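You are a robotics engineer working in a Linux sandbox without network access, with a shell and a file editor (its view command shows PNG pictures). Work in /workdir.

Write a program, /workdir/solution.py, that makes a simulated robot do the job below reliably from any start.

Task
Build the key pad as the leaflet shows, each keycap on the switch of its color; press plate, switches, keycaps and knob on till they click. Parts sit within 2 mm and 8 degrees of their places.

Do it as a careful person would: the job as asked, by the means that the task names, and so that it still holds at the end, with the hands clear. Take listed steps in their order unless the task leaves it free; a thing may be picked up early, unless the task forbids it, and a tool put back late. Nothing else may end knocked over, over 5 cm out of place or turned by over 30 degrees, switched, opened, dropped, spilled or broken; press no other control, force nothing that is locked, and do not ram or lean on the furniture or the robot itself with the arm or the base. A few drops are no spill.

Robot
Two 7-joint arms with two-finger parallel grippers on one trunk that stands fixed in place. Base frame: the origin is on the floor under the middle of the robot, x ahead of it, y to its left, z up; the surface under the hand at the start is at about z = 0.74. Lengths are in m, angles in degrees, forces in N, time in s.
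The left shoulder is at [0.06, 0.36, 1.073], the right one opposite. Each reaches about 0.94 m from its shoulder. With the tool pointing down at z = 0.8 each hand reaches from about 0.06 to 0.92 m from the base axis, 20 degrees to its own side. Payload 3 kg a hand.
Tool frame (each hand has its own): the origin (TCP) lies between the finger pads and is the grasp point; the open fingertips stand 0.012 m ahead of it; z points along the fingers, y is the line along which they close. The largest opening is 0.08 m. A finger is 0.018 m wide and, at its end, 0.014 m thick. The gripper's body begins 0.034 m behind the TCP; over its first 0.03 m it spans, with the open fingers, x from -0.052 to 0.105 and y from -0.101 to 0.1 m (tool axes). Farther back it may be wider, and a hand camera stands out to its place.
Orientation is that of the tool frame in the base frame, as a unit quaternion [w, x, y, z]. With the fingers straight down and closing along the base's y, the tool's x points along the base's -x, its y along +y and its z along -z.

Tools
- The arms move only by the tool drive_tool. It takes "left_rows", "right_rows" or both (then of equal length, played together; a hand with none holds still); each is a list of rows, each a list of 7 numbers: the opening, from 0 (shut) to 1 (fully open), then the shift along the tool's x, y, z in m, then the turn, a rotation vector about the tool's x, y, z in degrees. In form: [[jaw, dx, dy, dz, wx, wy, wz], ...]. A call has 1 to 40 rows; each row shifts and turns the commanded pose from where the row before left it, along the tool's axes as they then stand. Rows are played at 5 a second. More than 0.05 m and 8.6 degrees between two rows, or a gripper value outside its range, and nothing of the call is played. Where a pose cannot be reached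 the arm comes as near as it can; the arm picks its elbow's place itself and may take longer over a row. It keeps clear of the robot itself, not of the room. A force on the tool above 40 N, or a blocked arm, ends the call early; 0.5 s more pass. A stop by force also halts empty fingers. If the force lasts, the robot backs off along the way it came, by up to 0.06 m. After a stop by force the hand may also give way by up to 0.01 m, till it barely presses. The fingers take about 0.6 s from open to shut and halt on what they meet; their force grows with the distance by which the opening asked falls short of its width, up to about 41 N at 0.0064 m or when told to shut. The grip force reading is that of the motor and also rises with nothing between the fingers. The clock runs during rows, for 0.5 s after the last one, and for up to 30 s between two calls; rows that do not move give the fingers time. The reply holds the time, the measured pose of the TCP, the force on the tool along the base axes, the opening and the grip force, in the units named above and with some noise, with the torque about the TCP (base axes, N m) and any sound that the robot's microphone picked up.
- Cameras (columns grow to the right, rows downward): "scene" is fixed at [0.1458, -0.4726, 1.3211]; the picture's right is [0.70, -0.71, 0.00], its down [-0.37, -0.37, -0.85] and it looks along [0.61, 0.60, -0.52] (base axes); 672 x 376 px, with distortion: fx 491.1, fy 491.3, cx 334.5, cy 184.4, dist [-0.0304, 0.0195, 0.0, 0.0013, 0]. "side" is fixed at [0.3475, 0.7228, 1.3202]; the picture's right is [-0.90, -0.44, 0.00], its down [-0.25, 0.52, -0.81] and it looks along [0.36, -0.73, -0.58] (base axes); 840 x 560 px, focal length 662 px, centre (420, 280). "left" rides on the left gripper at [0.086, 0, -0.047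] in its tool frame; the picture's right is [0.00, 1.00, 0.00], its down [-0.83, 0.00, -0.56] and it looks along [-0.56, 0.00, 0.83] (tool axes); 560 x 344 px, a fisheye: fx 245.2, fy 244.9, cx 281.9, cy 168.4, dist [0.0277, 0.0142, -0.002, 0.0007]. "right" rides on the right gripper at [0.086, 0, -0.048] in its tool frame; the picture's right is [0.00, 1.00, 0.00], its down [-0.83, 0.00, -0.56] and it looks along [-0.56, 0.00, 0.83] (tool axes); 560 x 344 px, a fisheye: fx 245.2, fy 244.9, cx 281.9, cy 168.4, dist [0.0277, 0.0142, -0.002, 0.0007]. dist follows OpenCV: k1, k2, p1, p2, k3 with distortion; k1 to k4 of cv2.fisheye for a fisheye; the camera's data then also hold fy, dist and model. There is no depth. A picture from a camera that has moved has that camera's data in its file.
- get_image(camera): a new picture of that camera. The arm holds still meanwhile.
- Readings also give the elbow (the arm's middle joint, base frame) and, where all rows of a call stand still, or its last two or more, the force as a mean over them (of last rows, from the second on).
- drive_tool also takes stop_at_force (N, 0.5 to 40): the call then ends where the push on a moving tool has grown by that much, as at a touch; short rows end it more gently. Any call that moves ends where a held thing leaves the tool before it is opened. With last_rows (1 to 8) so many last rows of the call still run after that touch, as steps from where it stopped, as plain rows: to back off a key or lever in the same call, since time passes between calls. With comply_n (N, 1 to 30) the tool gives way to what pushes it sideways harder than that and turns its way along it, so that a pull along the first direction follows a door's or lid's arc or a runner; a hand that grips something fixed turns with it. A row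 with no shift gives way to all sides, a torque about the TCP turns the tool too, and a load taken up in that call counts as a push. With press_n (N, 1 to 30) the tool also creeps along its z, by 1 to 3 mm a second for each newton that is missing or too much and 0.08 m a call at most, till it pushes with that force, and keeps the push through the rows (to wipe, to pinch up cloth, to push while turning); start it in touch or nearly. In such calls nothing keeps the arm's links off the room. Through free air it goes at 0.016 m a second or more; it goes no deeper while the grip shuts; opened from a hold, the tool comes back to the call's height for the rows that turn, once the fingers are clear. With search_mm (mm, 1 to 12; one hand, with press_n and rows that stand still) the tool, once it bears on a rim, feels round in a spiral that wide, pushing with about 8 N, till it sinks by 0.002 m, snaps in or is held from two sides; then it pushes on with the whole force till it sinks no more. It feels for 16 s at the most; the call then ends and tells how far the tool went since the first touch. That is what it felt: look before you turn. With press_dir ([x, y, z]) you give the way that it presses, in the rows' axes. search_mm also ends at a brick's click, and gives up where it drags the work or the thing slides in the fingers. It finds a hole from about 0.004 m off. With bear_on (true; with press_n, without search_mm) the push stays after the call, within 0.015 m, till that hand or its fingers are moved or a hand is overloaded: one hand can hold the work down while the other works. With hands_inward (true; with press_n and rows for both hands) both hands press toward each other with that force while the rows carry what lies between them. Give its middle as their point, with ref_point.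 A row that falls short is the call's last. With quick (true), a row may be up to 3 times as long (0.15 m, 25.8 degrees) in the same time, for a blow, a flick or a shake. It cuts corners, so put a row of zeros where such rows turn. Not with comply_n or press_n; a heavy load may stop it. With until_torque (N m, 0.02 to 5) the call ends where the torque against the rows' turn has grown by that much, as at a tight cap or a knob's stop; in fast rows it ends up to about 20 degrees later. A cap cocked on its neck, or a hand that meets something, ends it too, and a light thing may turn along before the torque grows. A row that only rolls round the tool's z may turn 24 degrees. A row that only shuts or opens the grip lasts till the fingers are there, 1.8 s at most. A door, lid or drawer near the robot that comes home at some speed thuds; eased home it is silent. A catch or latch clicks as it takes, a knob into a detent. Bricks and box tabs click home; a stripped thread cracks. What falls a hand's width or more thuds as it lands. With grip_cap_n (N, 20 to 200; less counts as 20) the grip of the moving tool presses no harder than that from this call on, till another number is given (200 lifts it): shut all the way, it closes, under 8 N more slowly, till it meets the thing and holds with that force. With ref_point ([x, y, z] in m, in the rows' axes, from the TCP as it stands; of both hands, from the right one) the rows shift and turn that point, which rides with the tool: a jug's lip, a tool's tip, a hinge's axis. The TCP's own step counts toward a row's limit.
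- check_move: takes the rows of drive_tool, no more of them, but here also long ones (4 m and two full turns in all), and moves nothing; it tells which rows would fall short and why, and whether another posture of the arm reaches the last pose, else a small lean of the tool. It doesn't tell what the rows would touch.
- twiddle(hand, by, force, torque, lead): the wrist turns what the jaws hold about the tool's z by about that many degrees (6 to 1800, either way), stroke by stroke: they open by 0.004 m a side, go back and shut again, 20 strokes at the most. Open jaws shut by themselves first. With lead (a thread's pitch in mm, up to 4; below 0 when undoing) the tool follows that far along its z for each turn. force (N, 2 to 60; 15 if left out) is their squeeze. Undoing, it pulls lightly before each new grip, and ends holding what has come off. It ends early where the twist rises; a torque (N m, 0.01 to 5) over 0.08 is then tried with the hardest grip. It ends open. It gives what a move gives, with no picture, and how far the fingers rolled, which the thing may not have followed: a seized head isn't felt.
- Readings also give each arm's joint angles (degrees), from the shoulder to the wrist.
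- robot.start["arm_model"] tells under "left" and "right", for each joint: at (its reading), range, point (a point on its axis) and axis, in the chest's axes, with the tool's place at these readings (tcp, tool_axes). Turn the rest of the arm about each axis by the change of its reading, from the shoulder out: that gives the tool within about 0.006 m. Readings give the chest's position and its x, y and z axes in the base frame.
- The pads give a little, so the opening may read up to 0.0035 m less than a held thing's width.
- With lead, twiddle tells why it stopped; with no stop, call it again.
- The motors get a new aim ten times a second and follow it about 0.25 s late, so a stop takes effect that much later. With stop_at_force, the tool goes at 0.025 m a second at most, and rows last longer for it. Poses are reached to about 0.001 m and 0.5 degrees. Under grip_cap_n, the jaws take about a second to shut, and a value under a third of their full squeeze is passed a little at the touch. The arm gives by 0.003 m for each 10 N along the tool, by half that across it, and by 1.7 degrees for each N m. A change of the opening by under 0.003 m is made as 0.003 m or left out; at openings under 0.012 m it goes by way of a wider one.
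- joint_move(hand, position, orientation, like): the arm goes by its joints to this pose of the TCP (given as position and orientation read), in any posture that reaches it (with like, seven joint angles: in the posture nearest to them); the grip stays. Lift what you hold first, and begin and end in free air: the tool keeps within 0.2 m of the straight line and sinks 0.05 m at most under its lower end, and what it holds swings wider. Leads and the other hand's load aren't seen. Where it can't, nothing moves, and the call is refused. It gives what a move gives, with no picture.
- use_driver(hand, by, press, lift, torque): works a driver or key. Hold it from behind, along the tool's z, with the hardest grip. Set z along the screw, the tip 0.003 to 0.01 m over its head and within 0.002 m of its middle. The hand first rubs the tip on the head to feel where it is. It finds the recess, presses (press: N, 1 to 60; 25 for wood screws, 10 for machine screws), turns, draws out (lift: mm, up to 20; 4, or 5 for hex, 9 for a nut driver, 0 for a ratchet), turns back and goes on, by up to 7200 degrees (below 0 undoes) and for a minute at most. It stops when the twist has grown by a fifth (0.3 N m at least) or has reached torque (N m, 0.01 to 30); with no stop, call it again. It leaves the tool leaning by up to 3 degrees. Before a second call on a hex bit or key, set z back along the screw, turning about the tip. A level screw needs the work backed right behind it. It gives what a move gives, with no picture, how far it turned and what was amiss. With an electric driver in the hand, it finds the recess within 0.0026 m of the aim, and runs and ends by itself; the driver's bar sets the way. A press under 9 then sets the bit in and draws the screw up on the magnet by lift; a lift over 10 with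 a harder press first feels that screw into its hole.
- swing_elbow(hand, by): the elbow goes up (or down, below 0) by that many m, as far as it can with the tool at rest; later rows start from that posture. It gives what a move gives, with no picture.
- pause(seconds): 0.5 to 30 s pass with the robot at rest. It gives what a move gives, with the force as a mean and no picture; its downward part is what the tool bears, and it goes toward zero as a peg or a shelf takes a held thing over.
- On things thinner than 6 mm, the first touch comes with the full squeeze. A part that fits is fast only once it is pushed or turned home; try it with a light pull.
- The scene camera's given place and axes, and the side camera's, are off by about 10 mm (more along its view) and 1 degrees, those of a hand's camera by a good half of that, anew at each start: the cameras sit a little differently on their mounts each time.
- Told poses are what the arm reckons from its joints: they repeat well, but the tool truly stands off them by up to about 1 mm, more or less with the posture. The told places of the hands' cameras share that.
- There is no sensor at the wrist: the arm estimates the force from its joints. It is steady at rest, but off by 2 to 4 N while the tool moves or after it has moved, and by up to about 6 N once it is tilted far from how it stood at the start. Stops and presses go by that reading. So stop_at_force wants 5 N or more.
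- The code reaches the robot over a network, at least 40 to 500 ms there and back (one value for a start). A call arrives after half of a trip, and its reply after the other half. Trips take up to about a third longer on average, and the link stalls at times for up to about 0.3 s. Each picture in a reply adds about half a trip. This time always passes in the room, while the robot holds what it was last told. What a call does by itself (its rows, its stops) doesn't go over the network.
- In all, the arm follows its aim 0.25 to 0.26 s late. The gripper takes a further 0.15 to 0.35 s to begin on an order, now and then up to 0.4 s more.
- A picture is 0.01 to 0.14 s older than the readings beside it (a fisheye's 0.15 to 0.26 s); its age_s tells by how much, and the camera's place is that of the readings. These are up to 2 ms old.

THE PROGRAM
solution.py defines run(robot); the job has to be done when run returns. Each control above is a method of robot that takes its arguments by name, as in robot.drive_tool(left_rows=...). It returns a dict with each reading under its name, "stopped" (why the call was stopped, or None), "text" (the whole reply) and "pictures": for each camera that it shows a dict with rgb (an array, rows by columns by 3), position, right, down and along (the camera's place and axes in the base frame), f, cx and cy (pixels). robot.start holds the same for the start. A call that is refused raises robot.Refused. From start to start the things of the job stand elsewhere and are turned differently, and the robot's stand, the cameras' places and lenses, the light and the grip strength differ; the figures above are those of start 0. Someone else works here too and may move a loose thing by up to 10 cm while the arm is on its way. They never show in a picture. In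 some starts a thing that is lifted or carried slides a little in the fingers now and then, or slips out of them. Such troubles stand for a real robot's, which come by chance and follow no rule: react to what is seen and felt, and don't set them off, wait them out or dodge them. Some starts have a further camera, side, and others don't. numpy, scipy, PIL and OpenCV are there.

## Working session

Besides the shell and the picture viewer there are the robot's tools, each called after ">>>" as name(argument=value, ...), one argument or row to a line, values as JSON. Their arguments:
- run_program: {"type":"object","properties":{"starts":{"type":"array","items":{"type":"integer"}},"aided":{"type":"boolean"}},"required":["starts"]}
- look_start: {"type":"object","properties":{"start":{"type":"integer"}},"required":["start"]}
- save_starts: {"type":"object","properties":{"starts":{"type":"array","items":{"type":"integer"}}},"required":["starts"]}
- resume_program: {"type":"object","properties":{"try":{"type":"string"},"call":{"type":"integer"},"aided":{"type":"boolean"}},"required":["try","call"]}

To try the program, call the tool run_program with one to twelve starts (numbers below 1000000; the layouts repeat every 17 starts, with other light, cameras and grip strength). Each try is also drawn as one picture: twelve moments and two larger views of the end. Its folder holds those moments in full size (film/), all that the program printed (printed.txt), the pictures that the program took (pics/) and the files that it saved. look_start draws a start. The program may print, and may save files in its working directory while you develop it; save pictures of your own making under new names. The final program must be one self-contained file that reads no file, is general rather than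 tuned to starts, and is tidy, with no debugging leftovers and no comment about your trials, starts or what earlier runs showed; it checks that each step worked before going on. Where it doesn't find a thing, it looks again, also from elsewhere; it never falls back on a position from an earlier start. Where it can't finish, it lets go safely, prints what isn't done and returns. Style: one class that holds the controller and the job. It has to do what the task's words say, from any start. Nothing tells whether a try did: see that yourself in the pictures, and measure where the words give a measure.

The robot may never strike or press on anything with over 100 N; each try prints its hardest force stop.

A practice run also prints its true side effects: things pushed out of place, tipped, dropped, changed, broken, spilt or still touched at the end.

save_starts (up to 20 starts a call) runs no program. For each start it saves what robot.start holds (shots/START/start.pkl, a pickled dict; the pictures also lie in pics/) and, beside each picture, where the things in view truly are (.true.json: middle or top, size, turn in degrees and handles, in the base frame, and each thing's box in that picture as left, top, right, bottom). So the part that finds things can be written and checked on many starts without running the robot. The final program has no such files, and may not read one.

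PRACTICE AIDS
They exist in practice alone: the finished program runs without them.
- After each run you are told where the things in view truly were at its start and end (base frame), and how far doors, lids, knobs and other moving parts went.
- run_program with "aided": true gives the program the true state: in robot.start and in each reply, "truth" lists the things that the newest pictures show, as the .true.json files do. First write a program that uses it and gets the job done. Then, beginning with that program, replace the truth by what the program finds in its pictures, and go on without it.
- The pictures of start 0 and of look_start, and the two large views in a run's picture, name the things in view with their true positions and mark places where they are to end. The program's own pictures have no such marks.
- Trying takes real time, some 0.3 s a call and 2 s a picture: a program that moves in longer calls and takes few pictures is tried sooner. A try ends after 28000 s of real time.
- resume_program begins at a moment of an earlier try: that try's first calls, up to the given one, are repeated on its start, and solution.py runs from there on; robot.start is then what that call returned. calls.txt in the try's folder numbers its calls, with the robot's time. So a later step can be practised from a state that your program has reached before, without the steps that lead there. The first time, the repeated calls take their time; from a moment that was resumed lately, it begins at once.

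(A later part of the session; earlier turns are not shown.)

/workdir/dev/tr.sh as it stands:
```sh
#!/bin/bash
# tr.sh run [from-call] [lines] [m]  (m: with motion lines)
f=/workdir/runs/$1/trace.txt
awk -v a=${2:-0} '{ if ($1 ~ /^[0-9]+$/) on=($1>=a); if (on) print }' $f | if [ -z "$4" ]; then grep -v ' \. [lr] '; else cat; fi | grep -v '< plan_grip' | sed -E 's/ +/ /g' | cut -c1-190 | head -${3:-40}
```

```bash
cd /workdir; cat dev/logged.py; dev/tr.sh 067_start22 318 45 m
```

```text
import pickle,time,traceback,functools
np.set_printoptions(suppress=True,linewidth=170,precision=2)
def tbody(t):
    n=t['name'];p=np.array(t['centre'],float);R=rot('z',t['yaw'])
    if n=='switch plate': p[2]=t['foot_top_z'][1];return body('plate',p,R)
    if n=='pad circuit board': p[2]-=.0098;return body('board',p,R)
    p[2]=t['foot_top_z'][0]
    if n=='pad base': return body('base',p,R)
    if n=='volume knob': return body('knob',p,R)
    return body(n.split()[1],p,R,n.split()[0])
def show(b,tag=''): print('  ',tag,b.name,b.p*1e3,'yaw %.1f tilt %.1f score %.2f'%(yaw_of(b.R),tilt_of(b.R),b.score),flush=True)
class Spy:
    def __init__(s,robot,owner): s.r=robot;s.o=owner;s.start=robot.start;s.Refused=robot.Refused;s.n=0
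    def __getattr__(s,k):
        def f(**kw):
            r=getattr(s.r,k)(**kw);s.n+=1;s.o.note(r);return r
        return f
class Logged(KeyPadBuilder):
    def __init__(s,robot):
        s.log=[];s.truth={};s.tag='';s.lines=[];s.depth=0;super().__init__(Spy(robot,s));s.note(robot.start)
    def note(s,r):
        for t in r.get('truth',[]) or []: s.truth[tbody(t).name]=t
    def say(s,*a):
        s.lines.append('%4d %4d %5.0f '%(s.robot.n,len(s.log),s.readings['t'])+'  '*s.depth+' '.join(map(str,a)))
    def state(s): return pickle.loads(pickle.dumps(dict(things=s.things,held=s.arm.held,pad=s.pad,colours=s.colours,todo=s.todo,arms={a.name:(a.mount,a.level,a.jaw) for a in s.arms},builder=s.builder.name,arm=s.arm.name,readings={k:v for k,v in s.readings.items() if k!='pictures'})))
    def look(s):
        r=s.call('get_image',camera=s.arm.name);pic=r['pictures'][s.arm.name]
        s.log.append(dict(tag=s.tag,picture=pic,tool=s.tool(),width=s.width(),mount=s.arm.mount.copy(),truth=dict(s.truth),t=s.readings['t'],call=s.robot.n,**s.state()))
        return s.hand_view(pic)
    def play(s,poses,rest,**kw):
        try: return super().play(poses,rest,**kw)
        finally:
            r=s.readings;h=[l[:40] for l in r['text'].splitlines() if l.startswith('heard')]
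            s.say('.',s.arm.name[0],len(poses),s.tool().p*1e3,'F',s.force().round(1),'w%.1f'%(s.width()*1e3),h or '',(r['stopped'] or '')[:60])
    def call(s,control,**kw):
        r=super().call(control,**kw)
        if control not in('drive_tool','get_image'): s.say('*',control,kw.get('hand'),np.array(s.readings[s.arm.name+'_joint angles']).round(),'->',np.array(r[s.arm.name+'_joint angles']).round(),(np.array(r[s.arm.name+'_position'])-s.tool().p)*1e3)
        return r
    def attempt(s,step,*a):
        import io,contextlib
        with contextlib.redirect_stdout(io.StringIO()) as o: r=super().attempt(step,*a)
        o=o.getvalue()
        if step!=s.recover:
            s.same=s.same+1 if o and o==s.last else 0;s.last=o
        if o and not s.same: print(s.robot.n,o.replace('Trouble: the ','').strip())
        if s.same>3 or s.robot.n>s.cap: raise KeyError('repeats')
        return r
    same=0;last='';cap=1400
    def save(s):
        for k in range(0,max(len(s.log),1),40): pickle.dump(dict(log=s.log[k:k+40],mounts={a.name:a.mount for a in s.arms}),open('log%02d.pkl'%(k//40),'wb'))
        open('trace.txt','w').write('\n'.join(s.lines)+'\n')
def brief(x):
    if isinstance(x,Record) and hasattr(x,'kind'): return '<%s %s y%.1f t%.1f s%.2f>'%(x.name,x.p*1e3,yaw_of(x.R),tilt_of(x.R),x.score)
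    if isinstance(x,Record) and hasattr(x,'span'): return '<grip %s sq%d c%.1f o%.1f %s y%.0f l%.0f>'%(x.arm.name,x.square,x.cost,x.span*1e3,x.pose.p*1e3,yaw_and_lean(x.pose.R)[0],180-tilt_of(x.pose.R))
    if isinstance(x,Record): return getattr(x,'name','<>')
    if isinstance(x,(list,tuple)): return '['+', '.join(map(brief,x))+']'
    if callable(x): return 'f'
    if isinstance(x,float): return '%.4g'%x
    if isinstance(x,np.ndarray): return str(x*1e3)
    return str(x)
def traced(name):
    f=getattr(KeyPadBuilder,name)
    def g(s,*a,**k):
        quiet=name in('plan_grip','plan_drop','track','match','check_hold','scan','is_seated','plan_drag','plan_shove')
        if not quiet: s.say('>',name,brief(a));s.tag=name
        s.depth+=1;t0=time.process_time()
        try: r=f(s,*a,**k)
        except Exception as e: s.depth-=1;s.say('!',name,repr(e));raise
        s.depth-=1;extra=''
        if name in('track','locate','calibrate'): extra=brief(s.things[a[0]])
        if name=='calibrate': extra+=' mount %s %s'%(s.arm.mount[:3]*1e3,np.degrees(s.arm.mount[3:]))
        if name=='scan': extra=''.join('\n'+' '*24+brief(s.things[n])+(' true %s t%d'%((tbody(s.truth[n]).p-s.things[n].p)*1e3,s.truth[n]['tilt']) if n in s.truth else '') for n in r)
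        if name in('pick','check_hold'):
            h=s.arm.held;extra=brief(h)
            if name=='check_hold' and h.name in s.truth: extra+=' true %s t%d'%((tbody(s.truth[h.name]).p-s.tool().p)@s.tool().R*1e3,s.truth[h.name]['tilt'])
        if quiet or extra or r is not None: s.say('<',name,a[0] if quiet and a and isinstance(a[0],str) else '',brief(r) if name not in('scan','locate','calibrate','inspect') else '',extra,'(%.1fs)'%(time.process_time()-t0))
        return r
    return g
for _n in 'survey match track locate calibrate read_leaflet scan inspect hunt plan_grip plan_drop pick take set_down push press feel_in check_hold line_up insert is_seated drag shove plan_shove plan_drag move_base make_room finish recover review'.split():
    if hasattr(KeyPadBuilder,_n): setattr(Logged,_n,traced(_n))
 318 63 744 < track left tray True <tray [659.1 144.67 738.45] y0.0 t0.2 s1.00> (0.0s)
 318 63 744 < scan 
 <orange keycap [635.37 174.94 741.99] y0.3 t0.0 s1.00> true [0.63 0.06 2.01] t0
 <yellow keycap [587.14 174.79 742.13] y-0.3 t0.0 s0.98> true [0.86 0.21 1.87] t0
 <green keycap [587.21 130.77 742.08] y-0.0 t0.0 s0.91> true [0.79 0.23 1.92] t0
 <green switch [636.22 123.17 741.41] y64.8 t0.0 s0.63> true [-0.22 -0.17 2.59] t0
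 <purple keycap [577.29 92.72 742.1 ] y46.1 t0.0 s1.00> true [0.71 0.28 1.9 ] t0 (6.1s)
 318 63 744 < inspect (6.2s)
 318 63 744 > pick [green switch, <grip right sq1 c0.6 o23.6 [636.22 123.17 760.51] y65 l0>, [<>, <>]]
 319 63 753 . r 3 [636.1 122.8 792.6] F [ 0.4 1.2 -0.7] w24.0 
 321 64 756 . r 5 [636.6 123.1 772.9] F [ 1. 1.2 -0.9] w24.0 
 322 64 759 . r 12 [636.2 123.1 756.1] F [ 0.3 0. -0.1] w24.0 stopped in row 12 (right hand): the force on the tool change
 323 64 761 . r 3 [636.2 123.1 756.1] F [ 0.1 -0.3 0.2] w24.0 stopped in row 4 (right hand): the force on the tool changed
 324 64 762 . r 1 [636.1 123. 760.2] F [-1. 0.5 -0.8] w24.0 
 325 64 765 . r 0 [636.1 123. 760.2] F [-0.9 0.6 -0.8] w14.6 
 326 64 767 . r 5 [636.3 123.1 783.9] F [ 1.1 -0.5 0.3] w14.6 
 327 64 769 . r 0 [636.3 123.1 783.8] F [ 1.2 -0.5 0.2] w14.4 
 327 64 769 < pick None <green switch [-0.22 0. 18.7 ] y180.0 t179.8 s0.00> (0.1s)
 327 64 769 > insert []
 327 64 769 > line_up []
 328 64 774 . r 21 [ 668.4 -111.3 841.6] F [ 1.7 -0. -1.5] w14.4 
 329 64 774 * swing_elbow right [ 4. 38. 20. 102. -18. 44. -67.] -> [ 14. 36. 10. 102. -9. 42. -73.] [-0.7 -0.3 -0.5]
 330 64 778 . r 4 [ 667.8 -111.7 812.1] F [1. 0.8 0.8] w14.4 
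 331 65 778 < check_hold [<green switch [-2.52 1.15 19.04] y-178.6 t174.7 s0.00>, 0.6316] <green switch [-0.22 0. 18.7 ] y180.0 t179.8 s0.00> true [ 0.31 -0.16 16.1 ] t0 (0.1s)
 331 65 778 < track plate True <plate [645.88 -76.68 763.61] y101.0 t0.3 s0.96> (0.0s)
 331 65 778 < line_up <tool [ 668.01 -112.29 777.37] y-79.0 t179.6 s0.00> (0.2s)
 331 65 778 > feel_in [<tool [ 668.01 -112.29 777.37] y-79.0 t179.6 s0.00>, False]
 332 65 781 . r 6 [ 668.4 -113. 785.2] F [ 0.4 2.5 -0.6] w14.4 
 333 65 783 . r 1 [ 667.8 -112.2 785.4] F [ 0.4 2.3 -1.1] w14.4 
 334 65 785 . r 5 [ 668.4 -111.4 777.9] F [ 0.2 3.7 -0.8] w14.4 
 335 65 787 . r 1 [ 668.4 -111.4 778.6] F [ 0.3 2.7 -2.3] w14.4 
 335 65 787 < feel_in True (0.0s)
 335 65 787 > push [<tool [ 668.01 -112.29 777.37] y-79.0 t179.6 s0.00>]
 336 65 788 . r 0 [ 668.5 -111.4 778.9] F [-0.1 1.7 -1.8] w14.4 
 337 65 790 . r 1 [ 668.5 -111.3 777.3] F [ 0.1 1.6 -0.2] w14.4 
 338 65 791 . r 1 [ 668.7 -111.2 777.2] F [-1.3 0.8 4.7] w14.4 
 339 65 792 . r 1 [ 668.7 -111.2 777.1] F [-1.4 1.2 8. ] w14.4 
 340 65 794 . r 1 [ 668.8 -111.2 777.1] F [-3.2 0.4 11.9] w14.4 
 341 65 796 . r 1 [ 668.8 -111.2 777. ] F [-4.2 0. 14.2] w14.4 
 342 65 797 . r 1 [ 668.8 -111.2 777. ] F [-2.6 -0.5 18.7] w14.4 
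 343 65 799 . r 1 [ 668.8 -111.2 777. ] F [ 0.4 1.6 21.1] w14.4 
 344 65 800 . r 1 [ 668.7 -111.2 777. ] F [-0.2 1.5 23.2] w14.4 
 345 65 802 . r 1 [ 668.8 -111.2 776.9] F [-1.9 0.7 27.1] w14.4 
 346 65 803 . r 1 [ 668.8 -111.2 776.9] F [-3.7 -0.2 31.1] w14.4 
 347 65 805 . r 1 [ 668.9 -111.1 776.9] F [-5.4 -1. 35.1] w14.4 
```

```bash
cd /workdir; dev/tr.sh 067_start33 845 70 m
```

```text
 845 140 2003 . r 4 [ 628. -148.2 821.5] F [2.3 0.5 2.3] w19.6 
 846 141 2003 < check_hold [<knob [-4.51 -0.35 20.17] y-120.3 t176.4 s0.00>, 0.92] <knob [ 0.24 -0.01 18.5 ] y-120.2 t179.9 s0.00> true [-0.06 0.23 18.5 ] t0 (0.1s)
 846 141 2003 < track plate True <plate [ 673.71 -142.58 763.56] y-172.5 t0.4 s0.88> (0.1s)
 846 141 2003 < line_up <tool [ 628.39 -148.66 786.08] y-162.7 t179.6 s0.00> (0.2s)
 846 141 2003 > feel_in [<tool [ 628.39 -148.66 786.08] y-162.7 t179.6 s0.00>, False]
 847 141 2006 . r 5 [ 628.4 -147.8 800.1] F [1.9 0.5 2.4] w19.6 
 848 141 2008 . r 1 [ 628.2 -149.2 799.9] F [1.7 0.9 2.5] w19.6 
 849 141 2010 . r 1 [ 627.6 -148.4 800.9] F [1.7 1.2 2.4] w19.6 
 850 141 2011 . r 1 [ 628.8 -148.4 800.8] F [1.5 1.1 2. ] w19.6 
 851 141 2013 . r 4 [ 629.5 -148.4 798.9] F [1.2 0.9 2.3] w19.6 stopped in row 5 (right hand): the force on the tool changed
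 852 141 2016 . r 11 [ 630.1 -148.3 799. ] F [2.4 0.1 4.8] w19.6 
 853 141 2018 . r 3 [ 630. -148.4 799. ] F [1.6 0.8 2.2] w19.6 stopped in row 3 (right hand): the force on the tool changed
 854 141 2021 . r 11 [ 629.7 -148.7 799. ] F [ 1.5 -0.5 4.3] w19.6 
 855 141 2023 . r 3 [ 629.5 -149. 798.9] F [1.1 0.6 1.6] w19.6 stopped in row 3 (right hand): the force on the tool changed
 856 141 2028 . r 19 [ 630.1 -148.8 798.8] F [2.3 0. 2.8] w19.6 
 857 141 2030 . r 3 [ 629.9 -148.7 798.7] F [1.1 0.6 1. ] w19.6 stopped in row 4 (right hand): the force on the tool changed
 858 141 2035 . r 19 [ 630.5 -149.3 798.8] F [ 4.2 -1.3 2.9] w19.6 
 859 141 2036 . r 3 [ 630.2 -149.2 798.7] F [ 2.3 -1. 0.8] w19.6 stopped in row 3 (right hand): the force on the tool changed
 860 141 2040 . r 11 [ 630.4 -149.1 798.7] F [3.2 0.7 2.8] w19.8 
 861 141 2041 . r 3 [ 630.2 -149.5 798.7] F [ 3. -0.5 0.8] w19.6 stopped in row 3 (right hand): the force on the tool changed
 861 141 2041 < feel_in False (0.1s)
 861 141 2041 > push [<tool [ 628.39 -148.66 786.08] y-162.7 t179.6 s0.00>]
 862 141 2043 . r 0 [ 630.4 -149.1 798.7] F [ 3.2 0.1 -0.1] w19.6 
 863 141 2044 . r 1 [ 630.4 -149.1 798.7] F [ 1.7 -0.5 4.1] w19.6 
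 864 141 2046 . r 1 [ 630.5 -149.1 798.7] F [ 0.1 -1.2 8.3] w19.6 
 865 141 2048 . r 1 [ 630.5 -149. 798.7] F [ 1.9 -1.6 11.3] w19.6 
 866 141 2049 . r 1 [ 630.5 -149. 798.7] F [ 0.3 -2.2 15.5] w19.6 
 867 141 2051 . r 1 [ 630.5 -149. 798.7] F [ 3.1 0.1 18. ] w19.6 
 868 141 2053 . r 3 [ 630.1 -148.7 798.5] F [3. 0.3 0.6] w19.6 
 868 141 2053 < push False (0.0s)
 868 141 2053 ! insert RuntimeError("the knob doesn't go in")
 868 141 2053 > recover []
 869 141 2055 . r 5 [ 630. -148.8 823.6] F [ 2.9 0.3 -1.2] w19.6 
 869 141 2055 > insert []
 869 141 2055 > line_up []
 870 141 2057 . r 2 [ 628.6 -148.9 821.2] F [ 3. 0.3 -0.4] w19.6 
 871 142 2057 < check_hold [<knob [-0.32 -0.25 19.05] y-120.3 t176.5 s0.00>, 0.875] <knob [ 0.24 -0.01 18.5 ] y-120.2 t179.9 s0.00> true [ 0.55 -0.08 19.2 ] t5 (0.1s)
 871 142 2057 < track plate True <plate [ 674.71 -142.89 762.97] y-172.1 t1.1 s0.93> (0.1s)
 871 142 2057 < line_up <tool [ 629.84 -149.19 786.32] y-162.3 t178.8 s0.00> (0.2s)
 871 142 2057 > feel_in [<tool [ 629.84 -149.19 786.32] y-162.3 t178.8 s0.00>, False]
 872 142 2060 . r 5 [ 629.5 -148.1 800.5] F [ 0.5 -0.6 2.4] w19.6 
 873 142 2062 . r 1 [ 629.6 -149.7 800.3] F [ 1.3 -0.2 2. ] w19.6 
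 874 142 2064 . r 4 [ 629.4 -149.6 798.4] F [ 0.6 -0.8 2.1] w19.6 stopped in row 5 (right hand): the force on the tool changed
 875 142 2067 . r 11 [ 629.2 -149.8 798.1] F [-0.4 0.2 3.9] w19.6 
 876 142 2069 . r 3 [ 628.9 -149.8 798. ] F [-0.2 -0.2 1.8] w19.6 stopped in row 4 (right hand): the force on the tool changed
 877 142 2072 . r 11 [ 629.2 -149.6 797.6] F [-0.7 -1.3 4.7] w19.8 
 878 142 2074 . r 2 [ 629. -149.7 797.4] F [-3. -2.1 10.5] w19.8 stopped in row 4 (right hand): the force on the tool changed
 879 142 2079 . r 19 [ 628.8 -148.8 796.6] F [ 0.4 -0.4 3.3] w19.8 
 880 142 2081 . r 2 [ 628.9 -148.9 796.6] F [-2.8 -0. 7. ] w19.8 
 881 142 2083 . r 1 [ 629. -149. 796.7] F [-1.1 0.6 3. ] w19.8 
 881 142 2083 < feel_in True (0.1s)
 881 142 2083 > push [<tool [ 629.84 -149.19 786.32] y-162.3 t178.8 s0.00>]
 882 142 2084 . r 0 [ 629. -149. 796.7] F [-1. 0.6 3. ] w19.8 
 883 142 2086 . r 1 [ 629. -149. 796.7] F [-1.3 -1.1 6.7] w19.8 
 884 142 2087 . r 1 [ 629.1 -148.8 796.5] F [-2.8 -1.4 10.5] w19.8 
 885 142 2089 . r 1 [ 629.1 -148.7 796.5] F [-4.8 -2.5 15.1] w19.8 
 886 142 2090 . r 1 [ 629. -148.8 796.4] F [-1.9 -0.2 17.6] w19.8 
 887 142 2092 . r 1 [ 629.1 -148.8 796.4] F [-3.5 -0.9 21.8] w19.8 
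 888 142 2094 . r 3 [ 629.1 -148.8 796.5] F [ 0. -1. 2.9] w19.8 
 888 142 2094 < push False (0.0s)
 889 142 2096 . r 0 [ 629.1 -148.7 796.4] F [ 0.9 -1.2 2.2] w25.8 
 890 142 2099 . r 5 [ 629.3 -149.1 824.2] F [ 2.3 -1.4 1.8] w25.8 
 890 142 2099 > take [knob]
 890 142 2099 > inspect [knob, 62.96]
 891 142 2102 . r 8 [ 691.9 -124.5 836.6] F [ 1.7 -2.7 1.2] w35.7 
 893 143 2105 . r 4 [ 603.8 -108.3 836.3] F [ 3.7 -0.7 0.8] w35.7 
 894 144 2105 < track left tray True <tray [661.03 45.22 739.64] y-0.6 t0.3 s1.00> (0.0s)
 894 144 2105 < scan 
 <knob [ 627.46 -149.35 769.12] y12.4 t0.0 s0.75> true [-0.46 -0.65 0.88] t0 (2.1s)
 894 144 2105 < inspect (2.1s)
```

```bash
cd /workdir; dev/tr.sh 067_start33 894 70 m; echo; dev/tr.sh 067_start33 815 30 m; cat runs/067_start33/printed.txt
```

```text
 894 144 2105 < track left tray True <tray [661.03 45.22 739.64] y-0.6 t0.3 s1.00> (0.0s)
 894 144 2105 < scan 
 <knob [ 627.46 -149.35 769.12] y12.4 t0.0 s0.75> true [-0.46 -0.65 0.88] t0 (2.1s)
 894 144 2105 < inspect (2.1s)
 894 144 2105 < track plate True <plate [ 674.81 -143.43 763.8 ] y-172.2 t0.2 s0.83> (0.2s)
 894 144 2105 < is_seated knob True (0.2s)
 894 144 2105 > finish [knob]
 894 144 2105 > press [<knob [ 627.46 -149.35 769.12] y12.4 t0.0 s0.75>]
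 895 144 2112 . r 11 [ 629.7 -149.5 845.7] F [2.8 0.2 0.5] w0.0 
 896 144 2114 . r 2 [ 629.1 -150.5 816.2] F [2.7 0. 0.5] w0.0 
 897 144 2116 . r 2 [ 629.7 -149.7 810.7] F [ 3.4 -1. 1.1] w0.0 
 898 144 2118 . r 7 [ 630. -149.1 799.3] F [ 3. -1.7 1.4] w0.0 stopped in row 8 (right hand): the force on the tool changed
 899 144 2120 . r 2 [ 629.3 -149.8 799.1] F [ 2.7 -1. 5.6] w0.0 
 899 144 2120 > push [<tool [ 629.22 -149.67 796.44] y-172.2 t180.0 s0.00>, 2]
 900 144 2122 . r 0 [ 629.3 -149.8 799.1] F [ 2.7 -1. 5.6] w0.0 
 901 144 2123 . r 1 [ 629.3 -149.9 799. ] F [ 2.5 -1. 9.4] w0.0 
 902 144 2125 . r 1 [ 629.4 -149.7 799. ] F [ 1.1 -1.5 13.4] w0.0 
 903 144 2126 . r 1 [ 629.5 -149.7 798.9] F [-1. -2.4 17.8] w0.0 
 904 144 2128 . r 1 [ 629.4 -149.6 798.9] F [ 1.1 -2.5 21. ] w0.0 
 905 144 2130 . r 1 [ 629.6 -149.6 798.8] F [-1.9 -2.3 25.3] w0.0 
 906 144 2131 . r 1 [ 629.5 -149.6 798.8] F [ 0. -2.5 28.5] w0.0 
 907 144 2133 . r 1 [ 629.3 -149.5 798.2] F [ 0.2 -4.2 30.9] w0.0 ['heard: snap'] 
 908 144 2134 . r 1 [ 629.3 -149.6 798.2] F [ 3.8 -1.7 33. ] w0.0 
 909 144 2136 . r 4 [ 629.5 -149.9 798.2] F [2.6 0.1 5.9] w0.0 
 909 144 2136 < push True (0.1s)
 910 144 2139 . r 5 [ 628.9 -150.4 823.9] F [ 2.1 0.3 -0.7] w0.0 
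 910 144 2139 < press True (0.1s)
 910 144 2139 > review [<red keycap [-39. 15. 6.6] y-0.0 t0.0 s0.00>]
 910 144 2139 > locate [plate, 19.41]
 911 144 2141 . r 4 [ 696.2 -173.6 848.8] F [1.7 1.2 0.1] w0.0 
 912 145 2141 < match plate <plate [ 674.99 -143.51 764.06] y-172.1 t0.4 s0.73> (0.3s)
 913 145 2145 . r 4 [ 672. -107.2 849.3] F [ 0.8 -1.9 1.4] w0.0 
 914 146 2145 < track plate True <plate [ 674.97 -143.44 763.8 ] y-172.3 t0.2 s0.78> (0.3s)
 914 146 2145 < locate <plate [ 674.97 -143.44 763.8 ] y-172.3 t0.2 s0.78> (0.6s)
 914 146 2145 > press [<red keycap [-39. 15. 6.6] y-0.0 t0.0 s0.00>]
 915 146 2148 . r 4 [ 716.3 -152.4 812. ] F [ 2.8 -0.4 0.1] w0.0 
 916 146 2151 . r 4 [ 715.3 -153.2 798. ] F [2.9 0.1 1.7] w0.0 
 917 146 2152 . r 1 [ 715.2 -152.9 797.1] F [ 3.2 -0.7 2.1] w0.0 
 918 146 2154 . r 2 [ 715.3 -153.1 793.7] F [ 3.7 -0.2 1.6] w0.0 
 918 146 2154 > push [<tool [ 715.61 -153.05 792.76] y-172.3 t180.0 s0.00>, 2]
 919 146 2156 . r 0 [ 715.3 -153.1 793.7] F [ 3.7 -0.2 1.6] w0.0 
 920 146 2157 . r 1 [ 715.3 -153.1 793.5] F [ 2.2 -0.6 5.2] w0.0 
 921 146 2159 . r 1 [ 715.4 -153.1 793.5] F [ 0.2 -1.2 9.2] w0.0 
 922 146 2160 . r 1 [ 715.3 -153.1 793.4] F [ 2.2 -1.4 11.9] w0.0 
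 923 146 2162 . r 1 [ 715.4 -153.1 793.4] F [ 0.7 -2. 15.6] w0.0 
 924 146 2164 . r 1 [ 715.3 -153.1 793.3] F [ 1.2 -1.3 18.3] w0.0 
 925 146 2165 . r 1 [ 715.2 -153.1 793.4] F [ 2.9 -1.4 21. ] w0.0 
 926 146 2167 . r 1 [ 715.2 -153.1 793.3] F [ 1.4 -1.9 24.6] w0.0 
 927 146 2168 . r 1 [ 715.1 -153. 793.3] F [ 2.6 -2.4 27.6] w0.0 
 928 146 2170 . r 1 [ 715.2 -153.1 793.2] F [-0.1 -2.1 31.5] w0.0 
 929 146 2172 . r 1 [ 715.2 -153. 793.2] F [ 1.4 -2.2 34.4] w0.0 
 930 146 2173 . r 1 [ 715.1 -153.1 793.2] F [ 3.3 -1.1 35.6] w0.0 
 931 146 2175 . r 1 [ 715.1 -153.1 793.2] F [ 2.6 -1.3 37.4] w0.0 
 932 146 2176 . r 1 [ 715.1 -153.1 793.2] F [ 1.6 -1.6 39.3] w0.0 
 933 146 2178 . r 1 [ 715. -153. 793.2] F [ 2.4 -2.7 40.9] w0.0 
 934 146 2179 . r 1 [ 715.8 -154.5 793.9] F [ 2.5 -0.8 41.7] w0.5 stopped in row 3 (right hand): the force on the tool passed 
 934 146 2179 < push False (0.1s)
 935 146 2182 . r 5 [ 716.1 -153.5 820.6] F [ 1.6 -0.1 0.4] w0.0 
 935 146 2182 < press False (0.1s)
 935 146 2182 > review [<yellow keycap [-13. 15. 6.6] y-0.0 t0.0 s0.00>]
 935 146 2182 > locate [plate, 19.4]
 936 146 2184 . r 3 [ 695.2 -172.9 848.2] F [ 2.1 -0.3 0.9] w0.0 
 937 147 2184 < match plate <plate [ 675.06 -143.25 764.01] y-172.0 t0.3 s0.72> (0.2s)
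 938 147 2187 . r 3 [ 673.4 -107.1 849.7] F [2.3 0.4 1.1] w0.0 
 939 148 2187 < track plate True <plate [ 675.18 -143.15 763.86] y-172.1 t0.0 s0.79> (0.3s)
 939 148 2187 < locate <plate [ 675.18 -143.15 763.86] y-172.1 t0.0 s0.79> (0.5s)
 939 148 2187 > press [<yellow keycap [-13. 15. 6.6] y-0.0 t0.0 s0.00>]
 940 148 2191 . r 3 [ 689.8 -156.5 813.1] F [ 0.1 -1.7 0.6] w0.0 
 941 148 2193 . r 4 [ 690. -156.4 796.3] F [ 2.5 -1. 0.8] w0.0 
 942 148 2195 . r 2 [ 690.4 -156.3 794.2] F [ 2.9 -0.2 1.2] w0.0 

 815 137 1940 . r 1 [ 684.6 -126.1 794.8] F [-2.1 -1.7 10.8] w0.0 
 816 137 1941 . r 1 [ 684.5 -126.1 794.7] F [-0.5 -2.1 13.7] w0.0 
 817 137 1943 . r 1 [ 684.6 -126.1 794.6] F [-1.6 -2.5 17.2] w0.0 
 818 137 1944 . r 1 [ 684.4 -126.3 793.3] F [-3.1 -2.8 20.4] w0.0 ['heard: snap, pop'] 
 819 137 1946 . r 1 [ 684.4 -126.3 793.2] F [-3.5 -3.7 23. ] w0.0 
 820 137 1947 . r 1 [ 684.3 -126.4 793.2] F [-1.4 -2. 25.3] w0.0 
 821 137 1949 . r 1 [ 684.3 -126.3 793.1] F [-2.8 -2.4 29.1] w0.0 
 822 137 1951 . r 1 [ 684.4 -126.3 793.1] F [-4.6 -3.1 33.1] w0.0 
 823 137 1953 . r 5 [ 684.6 -126.2 793.4] F [-0.7 -1. 2.4] w0.0 
 823 137 1953 < push True (0.0s)
 824 137 1955 . r 5 [ 684.7 -126.2 820.4] F [ 1.5 -2.1 0.9] w0.0 
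 824 137 1955 < press True (0.1s)
 824 137 1955 > take [knob]
 824 137 1955 > inspect [knob, 76.19]
 825 137 1960 . r 15 [700.2 100.7 840.6] F [ 0.9 -0.3 0.1] w36.1 
 826 137 1962 . r 2 [698.3 100.2 811.5] F [2.5 0.6 1.4] w36.1 
 828 138 1965 . r 3 [663.7 112.3 801.8] F [2. 0. 0.3] w36.1 
 829 139 1965 < track left tray True <tray [660.81 44.49 738.91] y-0.7 t0.2 s1.00> (0.0s)
 829 139 1965 < scan 
 <knob [696.42 77.87 743.53] y24.7 t0.0 s0.72> true [-0.42 0.13 0.47] t0 (0.4s)
 829 139 1965 < inspect (0.4s)
 829 139 1965 < is_seated knob False (0.0s)
 829 139 1965 > pick [knob, <grip right sq1 c1.0 o28.8 [696.42 77.87 761.83] y85 l0>, [<>, <>]]
 830 139 1970 . r 3 [696.8 77.9 793.5] F [ 3.3 -0.4 2.5] w29.0 
 832 140 1974 . r 5 [696.5 77.8 774. ] F [ 4.2 -1. 1.2] w29.0 
 833 140 1977 . r 11 [697.1 77.9 756.5] F [ 1.6 -0.6 2. ] w29.0 stopped in row 12 (right hand): the force on the tool change
 834 140 1979 . r 3 [697.2 77.9 756.4] F [ 2.2 -1.9 7.5] w29.0 
 835 140 1981 . r 2 [694.9 77.9 758.5] F [ 1.9 -0.9 1.3] w29.0 
 836 140 1982 . r 1 [697.2 77.9 762.9] F [ 0.7 -0.6 1.6] w29.0 
 837 140 1984 . r 1 [695.8 78.4 761.3] F [ 0.9 -0.6 2.3] w29.0 
43 board has slipped out of the fingers.
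222 yellow switch has slipped out of the fingers.
869 knob doesn't go in.
The key pad is built.
calls 978 pictures 150 t 2258.6 todo []
```

```bash
cd /workdir; grep -h '< check_hold' runs/067_start*/trace.txt runs/061_start*/trace.txt | grep -E 'switch|keycap|knob' | sed -E 's/.*\] <([a-z ]+) \[ *([-0-9.]+) +([-0-9.]+) +([-0-9.]+) *\].* true \[ *([-0-9.]+) +([-0-9.]+) +([-0-9.]+) *\] t([0-9]+).*/\1 \2 \3 \4 \5 \6 \7 \8/' | awk '{n=NF; printf "%s dx %.1f dy %.1f dz %.1f t%s\n", $(n-7), $(n-3)-$(n-6), $(n-2)-$(n-5), $(n-1)-$(n-4), $n}' | sort | awk '{print}' | awk '$7>1.0||$7<-1.0||$3>1||$3<-1' | head -60
```

```text
keycap dx -0.1 dy -2.3 dz 2.7 t15
keycap dx -0.3 dy 1.8 dz 1.6 t15
keycap dx -0.4 dy -2.0 dz 1.2 t15
keycap dx -0.7 dy -1.5 dz 2.4 t15
keycap dx -0.8 dy 1.0 dz 2.5 t15
keycap dx -1.1 dy -1.9 dz 2.6 t15
keycap dx -1.2 dy -0.9 dz 0.2 t0
keycap dx 0.1 dy -2.3 dz 1.8 t15
keycap dx 0.4 dy -1.3 dz 1.5 t15
keycap dx 0.5 dy -1.4 dz 1.7 t15
keycap dx 0.7 dy 1.6 dz 2.1 t15
keycap dx 1.2 dy -2.0 dz 2.5 t15
keycap dx 1.2 dy 0.0 dz 0.1 t0
keycap dx 1.2 dy 0.0 dz 0.4 t0
keycap dx 1.4 dy -0.3 dz -0.3 t0
keycap dx 1.6 dy -0.1 dz 0.7 t0
keycap dx 1.7 dy -0.4 dz 0.6 t0
knob dx -0.9 dy -0.7 dz 1.2 t0
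knob dx 1.3 dy 0.1 dz 0.3 t0
switch dx -0.1 dy 0.3 dz -2.8 t1
switch dx -0.6 dy 0.2 dz -1.4 t2
switch dx -1.0 dy 0.1 dz 2.6 t2
switch dx -1.1 dy 0.1 dz -0.5 t1
switch dx -1.2 dy 0.3 dz -0.2 t1
switch dx -1.4 dy -0.5 dz 0.1 t0
switch dx 0.0 dy 0.2 dz -3.0 t0
switch dx 0.5 dy -0.2 dz -2.6 t0
switch dx 0.6 dy 0.1 dz -1.8 t1
switch dx 0.8 dy -0.5 dz -1.3 t1
switch dx 1.1 dy -0.3 dz -0.2 t1
switch dx 1.1 dy 0.3 dz 0.3 t0
switch dx 1.1 dy 0.5 dz -0.3 t0
switch dx 1.2 dy -0.2 dz -1.3 t1
switch dx 1.4 dy 0.9 dz 0.1 t1
switch dx 1.9 dy 0.0 dz -3.5 t1
switch dx 1.9 dy 0.5 dz 0.4 t0
```

```bash
cd /workdir; dev/tr.sh 067_start33 942 45 m | cut -c1-130; ls runs/067_start33; cat runs/067_start33/calls.txt | tail -3; grep -h heard runs/067_start33/trace.txt | cut -c1-150
```

```text
 942 148 2195 . r 2 [ 690.4 -156.3 794.2] F [ 2.9 -0.2 1.2] w0.0 
 942 148 2195 > push [<tool [ 690.12 -156.22 792.67] y-172.1 t180.0 s0.00>, 2]
 943 148 2196 . r 0 [ 690.4 -156.2 794.2] F [ 2.9 -0.2 1.2] w0.0 
 944 148 2198 . r 1 [ 690.5 -156.2 793.7] F [ 1.4 -0.6 5.1] w0.0 
 945 148 2199 . r 1 [ 690.6 -156.2 793.7] F [-0.5 -1.3 9.2] w0.0 
 946 148 2201 . r 1 [ 690.3 -156.2 793.4] F [ 1. -1.1 12.1] w0.0 
 947 148 2202 . r 1 [ 690.3 -156.1 793.3] F [-0.6 -2.8 15.3] w0.0 
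 948 148 2204 . r 1 [ 690.3 -156.2 793.4] F [-0.3 -2.7 18.9] w0.0 
 949 148 2206 . r 1 [ 690.1 -156.3 793.3] F [ 2.7 -0.4 21.1] w0.0 
 950 148 2207 . r 1 [ 690.2 -156.3 793.3] F [ 1.3 -0.8 24.8] w0.0 
 951 148 2209 . r 1 [ 690.2 -156.3 793.3] F [-0.5 -1.5 28.7] w0.0 
 952 148 2210 . r 1 [ 690.2 -156.3 793.2] F [-0.2 -0.8 31.9] w0.0 
 953 148 2212 . r 1 [ 690.2 -156.3 793.2] F [-0.3 -2.3 35.4] w0.0 
 954 148 2214 . r 1 [ 690.1 -156.4 793.2] F [ 2.6 -0.2 36. ] w0.0 
 955 148 2215 . r 1 [ 690.1 -156.4 793.2] F [ 2. -0.3 37.7] w0.0 
 956 148 2217 . r 1 [ 690.1 -156.4 793.2] F [ 1.1 -0.6 39.6] w0.0 
 957 148 2218 . r 1 [ 691.1 -157. 793.7] F [ 0.3 -0.9 41.2] w0.0 stopped in row 3 (right hand): the force on the tool passed 
 957 148 2218 < push False (0.1s)
 958 148 2221 . r 5 [ 690.5 -156.8 820.8] F [ 0.5 -1.3 0.2] w0.0 
 958 148 2221 < press False (0.1s)
 958 148 2221 > review [<blue keycap [13. 15. 6.6] y-0.0 t0.0 s0.00>]
 958 148 2221 > locate [plate, 19.42]
 959 148 2223 . r 3 [ 696.5 -172.4 848.9] F [ 0.6 -1.3 1. ] w0.0 
 960 149 2223 < match plate <plate [ 675.3 -142.96 764.02] y-171.9 t0.5 s0.76> (0.2s)
 961 149 2226 . r 3 [ 672.9 -106.6 849. ] F [ 0.7 -0.4 0.2] w0.0 
 962 150 2226 < track plate True <plate [ 675.34 -142.94 763.92] y-172.1 t0.1 s0.79> (0.3s)
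 962 150 2226 < locate <plate [ 675.34 -142.94 763.92] y-172.1 t0.1 s0.79> (0.6s)
 962 150 2226 > press [<blue keycap [13. 15. 6.6] y-0.0 t0.0 s0.00>]
 963 150 2230 . r 3 [ 664.4 -159.9 812.5] F [ 2.6 -0.2 2.1] w0.0 
 964 150 2232 . r 4 [ 664.9 -159.6 796.6] F [ 2. -1.4 2.7] w0.0 
 965 150 2234 . r 2 [ 664.8 -159.7 793.8] F [ 1.6 -0.8 3.8] w0.0 
 965 150 2234 > push [<tool [ 664.53 -159.58 792.72] y-172.1 t180.0 s0.00>, 2]
 966 150 2235 . r 0 [ 664.8 -159.7 793.8] F [ 1.8 -0.6 3.8] w0.0 
 967 150 2237 . r 1 [ 664.9 -159.7 793.7] F [ 0.4 -1.2 7.3] w0.0 
 968 150 2238 . r 1 [ 664.9 -159.7 793.7] F [-1.4 -1.9 11.4] w0.0 
 969 150 2240 . r 1 [ 664.8 -159.6 793.6] F [ 0.5 -2.2 14.5] w0.0 
 970 150 2242 . r 1 [ 664.9 -159.6 793.6] F [-1. -2.7 18.4] w0.0 
 971 150 2243 . r 1 [ 664.7 -159.7 793.5] F [ 1.4 -0.8 20.4] w0.0 
 972 150 2245 . r 1 [ 664.8 -159.7 793.5] F [-0.1 -1.2 24.3] w0.0 
 973 150 2246 . r 1 [ 664.8 -159.7 793.4] F [-2.7 -2.5 28. ] w0.0 
 974 150 2248 . r 1 [ 664.8 -159.7 793.4] F [-1.4 -2.8 31.3] w0.0 ['heard: snap'] 
 975 150 2250 . r 1 [ 665. -159.8 793.4] F [-0.6 -2. 34.8] w0.0 
 976 150 2252 . r 5 [ 664.4 -160.4 793.7] F [ 1.5 -0.7 3.1] w0.0 
 976 150 2252 < push True (0.1s)
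 977 150 2254 . r 5 [ 664.9 -159.9 821.4] F [2.5 1.6 1.6] w0.0 
calls.txt
film
film.png
log00.pkl
log01.pkl
log02.pkl
log03.pkl
pics
printed.txt
solution.py
trace.txt
976 2251.9 s drive_tool
977 2254.3 s drive_tool
978 2258.6 s drive_tool
 128   28   291         . r 1 [ 669.3 -141.   777.1] F [ 1.2 -3.5 21.9] w0.0 ['heard: snap'] 
 180   37   427     . r 1 [ 709.2 -151.5  779.6] F [-3.4 -1.4 15.2] w12.4 ['heard: snap'] 
 344   70   876     . r 1 [ 684.9 -154.7  779.2] F [-3.9 -3.5 15.8] w12.6 ['heard: snap'] 
 383   76   959     . r 1 [ 655.7 -158.6  778.7] F [ 1.8 -1.5 17.7] w12.4 ['heard: snap'] 
 417   80  1031     . r 1 [ 706.9 -121.3  779.3] F [-0.7 -3.5 25.5] w12.4 ['heard: snap'] 
 447   84  1095     . r 1 [ 682.4 -125.1  778.2] F [ 1.6 -1.9 16.5] w12.6 ['heard: snap'] 
 501   91  1232     . r 1 [ 656.5 -129.8  778.8] F [ 1.8  0.3 21.2] w12.6 ['heard: snap'] 
 532   95  1298     . r 1 [ 711.2 -153.7  785.9] F [-1.9 -1.5 22.2] w16.8 ['heard: snap'] 
 618  112  1510     . r 1 [ 685.2 -157.   785.9] F [ 0.1 -0.3 15.8] w17.0 ['heard: snap'] 
 656  116  1587     . r 1 [ 659.8 -160.1  785.1] F [-0.6 -0.7 29.2] w16.8 ['heard: snap'] 
 700  122  1680     . r 1 [ 708.2 -122.9  785.9] F [-1.2 -3.1 19.2] w17.0 ['heard: snap'] 
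 757  129  1809     . r 1 [ 655.7 -129.7  786. ] F [ 0.3 -2.8 25.2] w16.8 ['heard: snap'] 
 813  137  1936         . r 1 [ 684.8 -126.1  794.9] F [-1.8 -1.7  5.8] w0.0 ['heard: pop'] 
 814  137  1938         . r 1 [ 684.6 -126.1  794.8] F [-2.7 -2.4  7.8] w0.0 ['heard: snap'] 
 818  137  1944         . r 1 [ 684.4 -126.3  793.3] F [-3.1 -2.8 20.4] w0.0 ['heard: snap, pop'] 
 907  144  2133         . r 1 [ 629.3 -149.5  798.2] F [ 0.2 -4.2 30.9] w0.0 ['heard: snap'] 
 974  150  2248       . r 1 [ 664.8 -159.7  793.4] F [-1.4 -2.8 31.3] w0.0 ['heard: snap'] 
```

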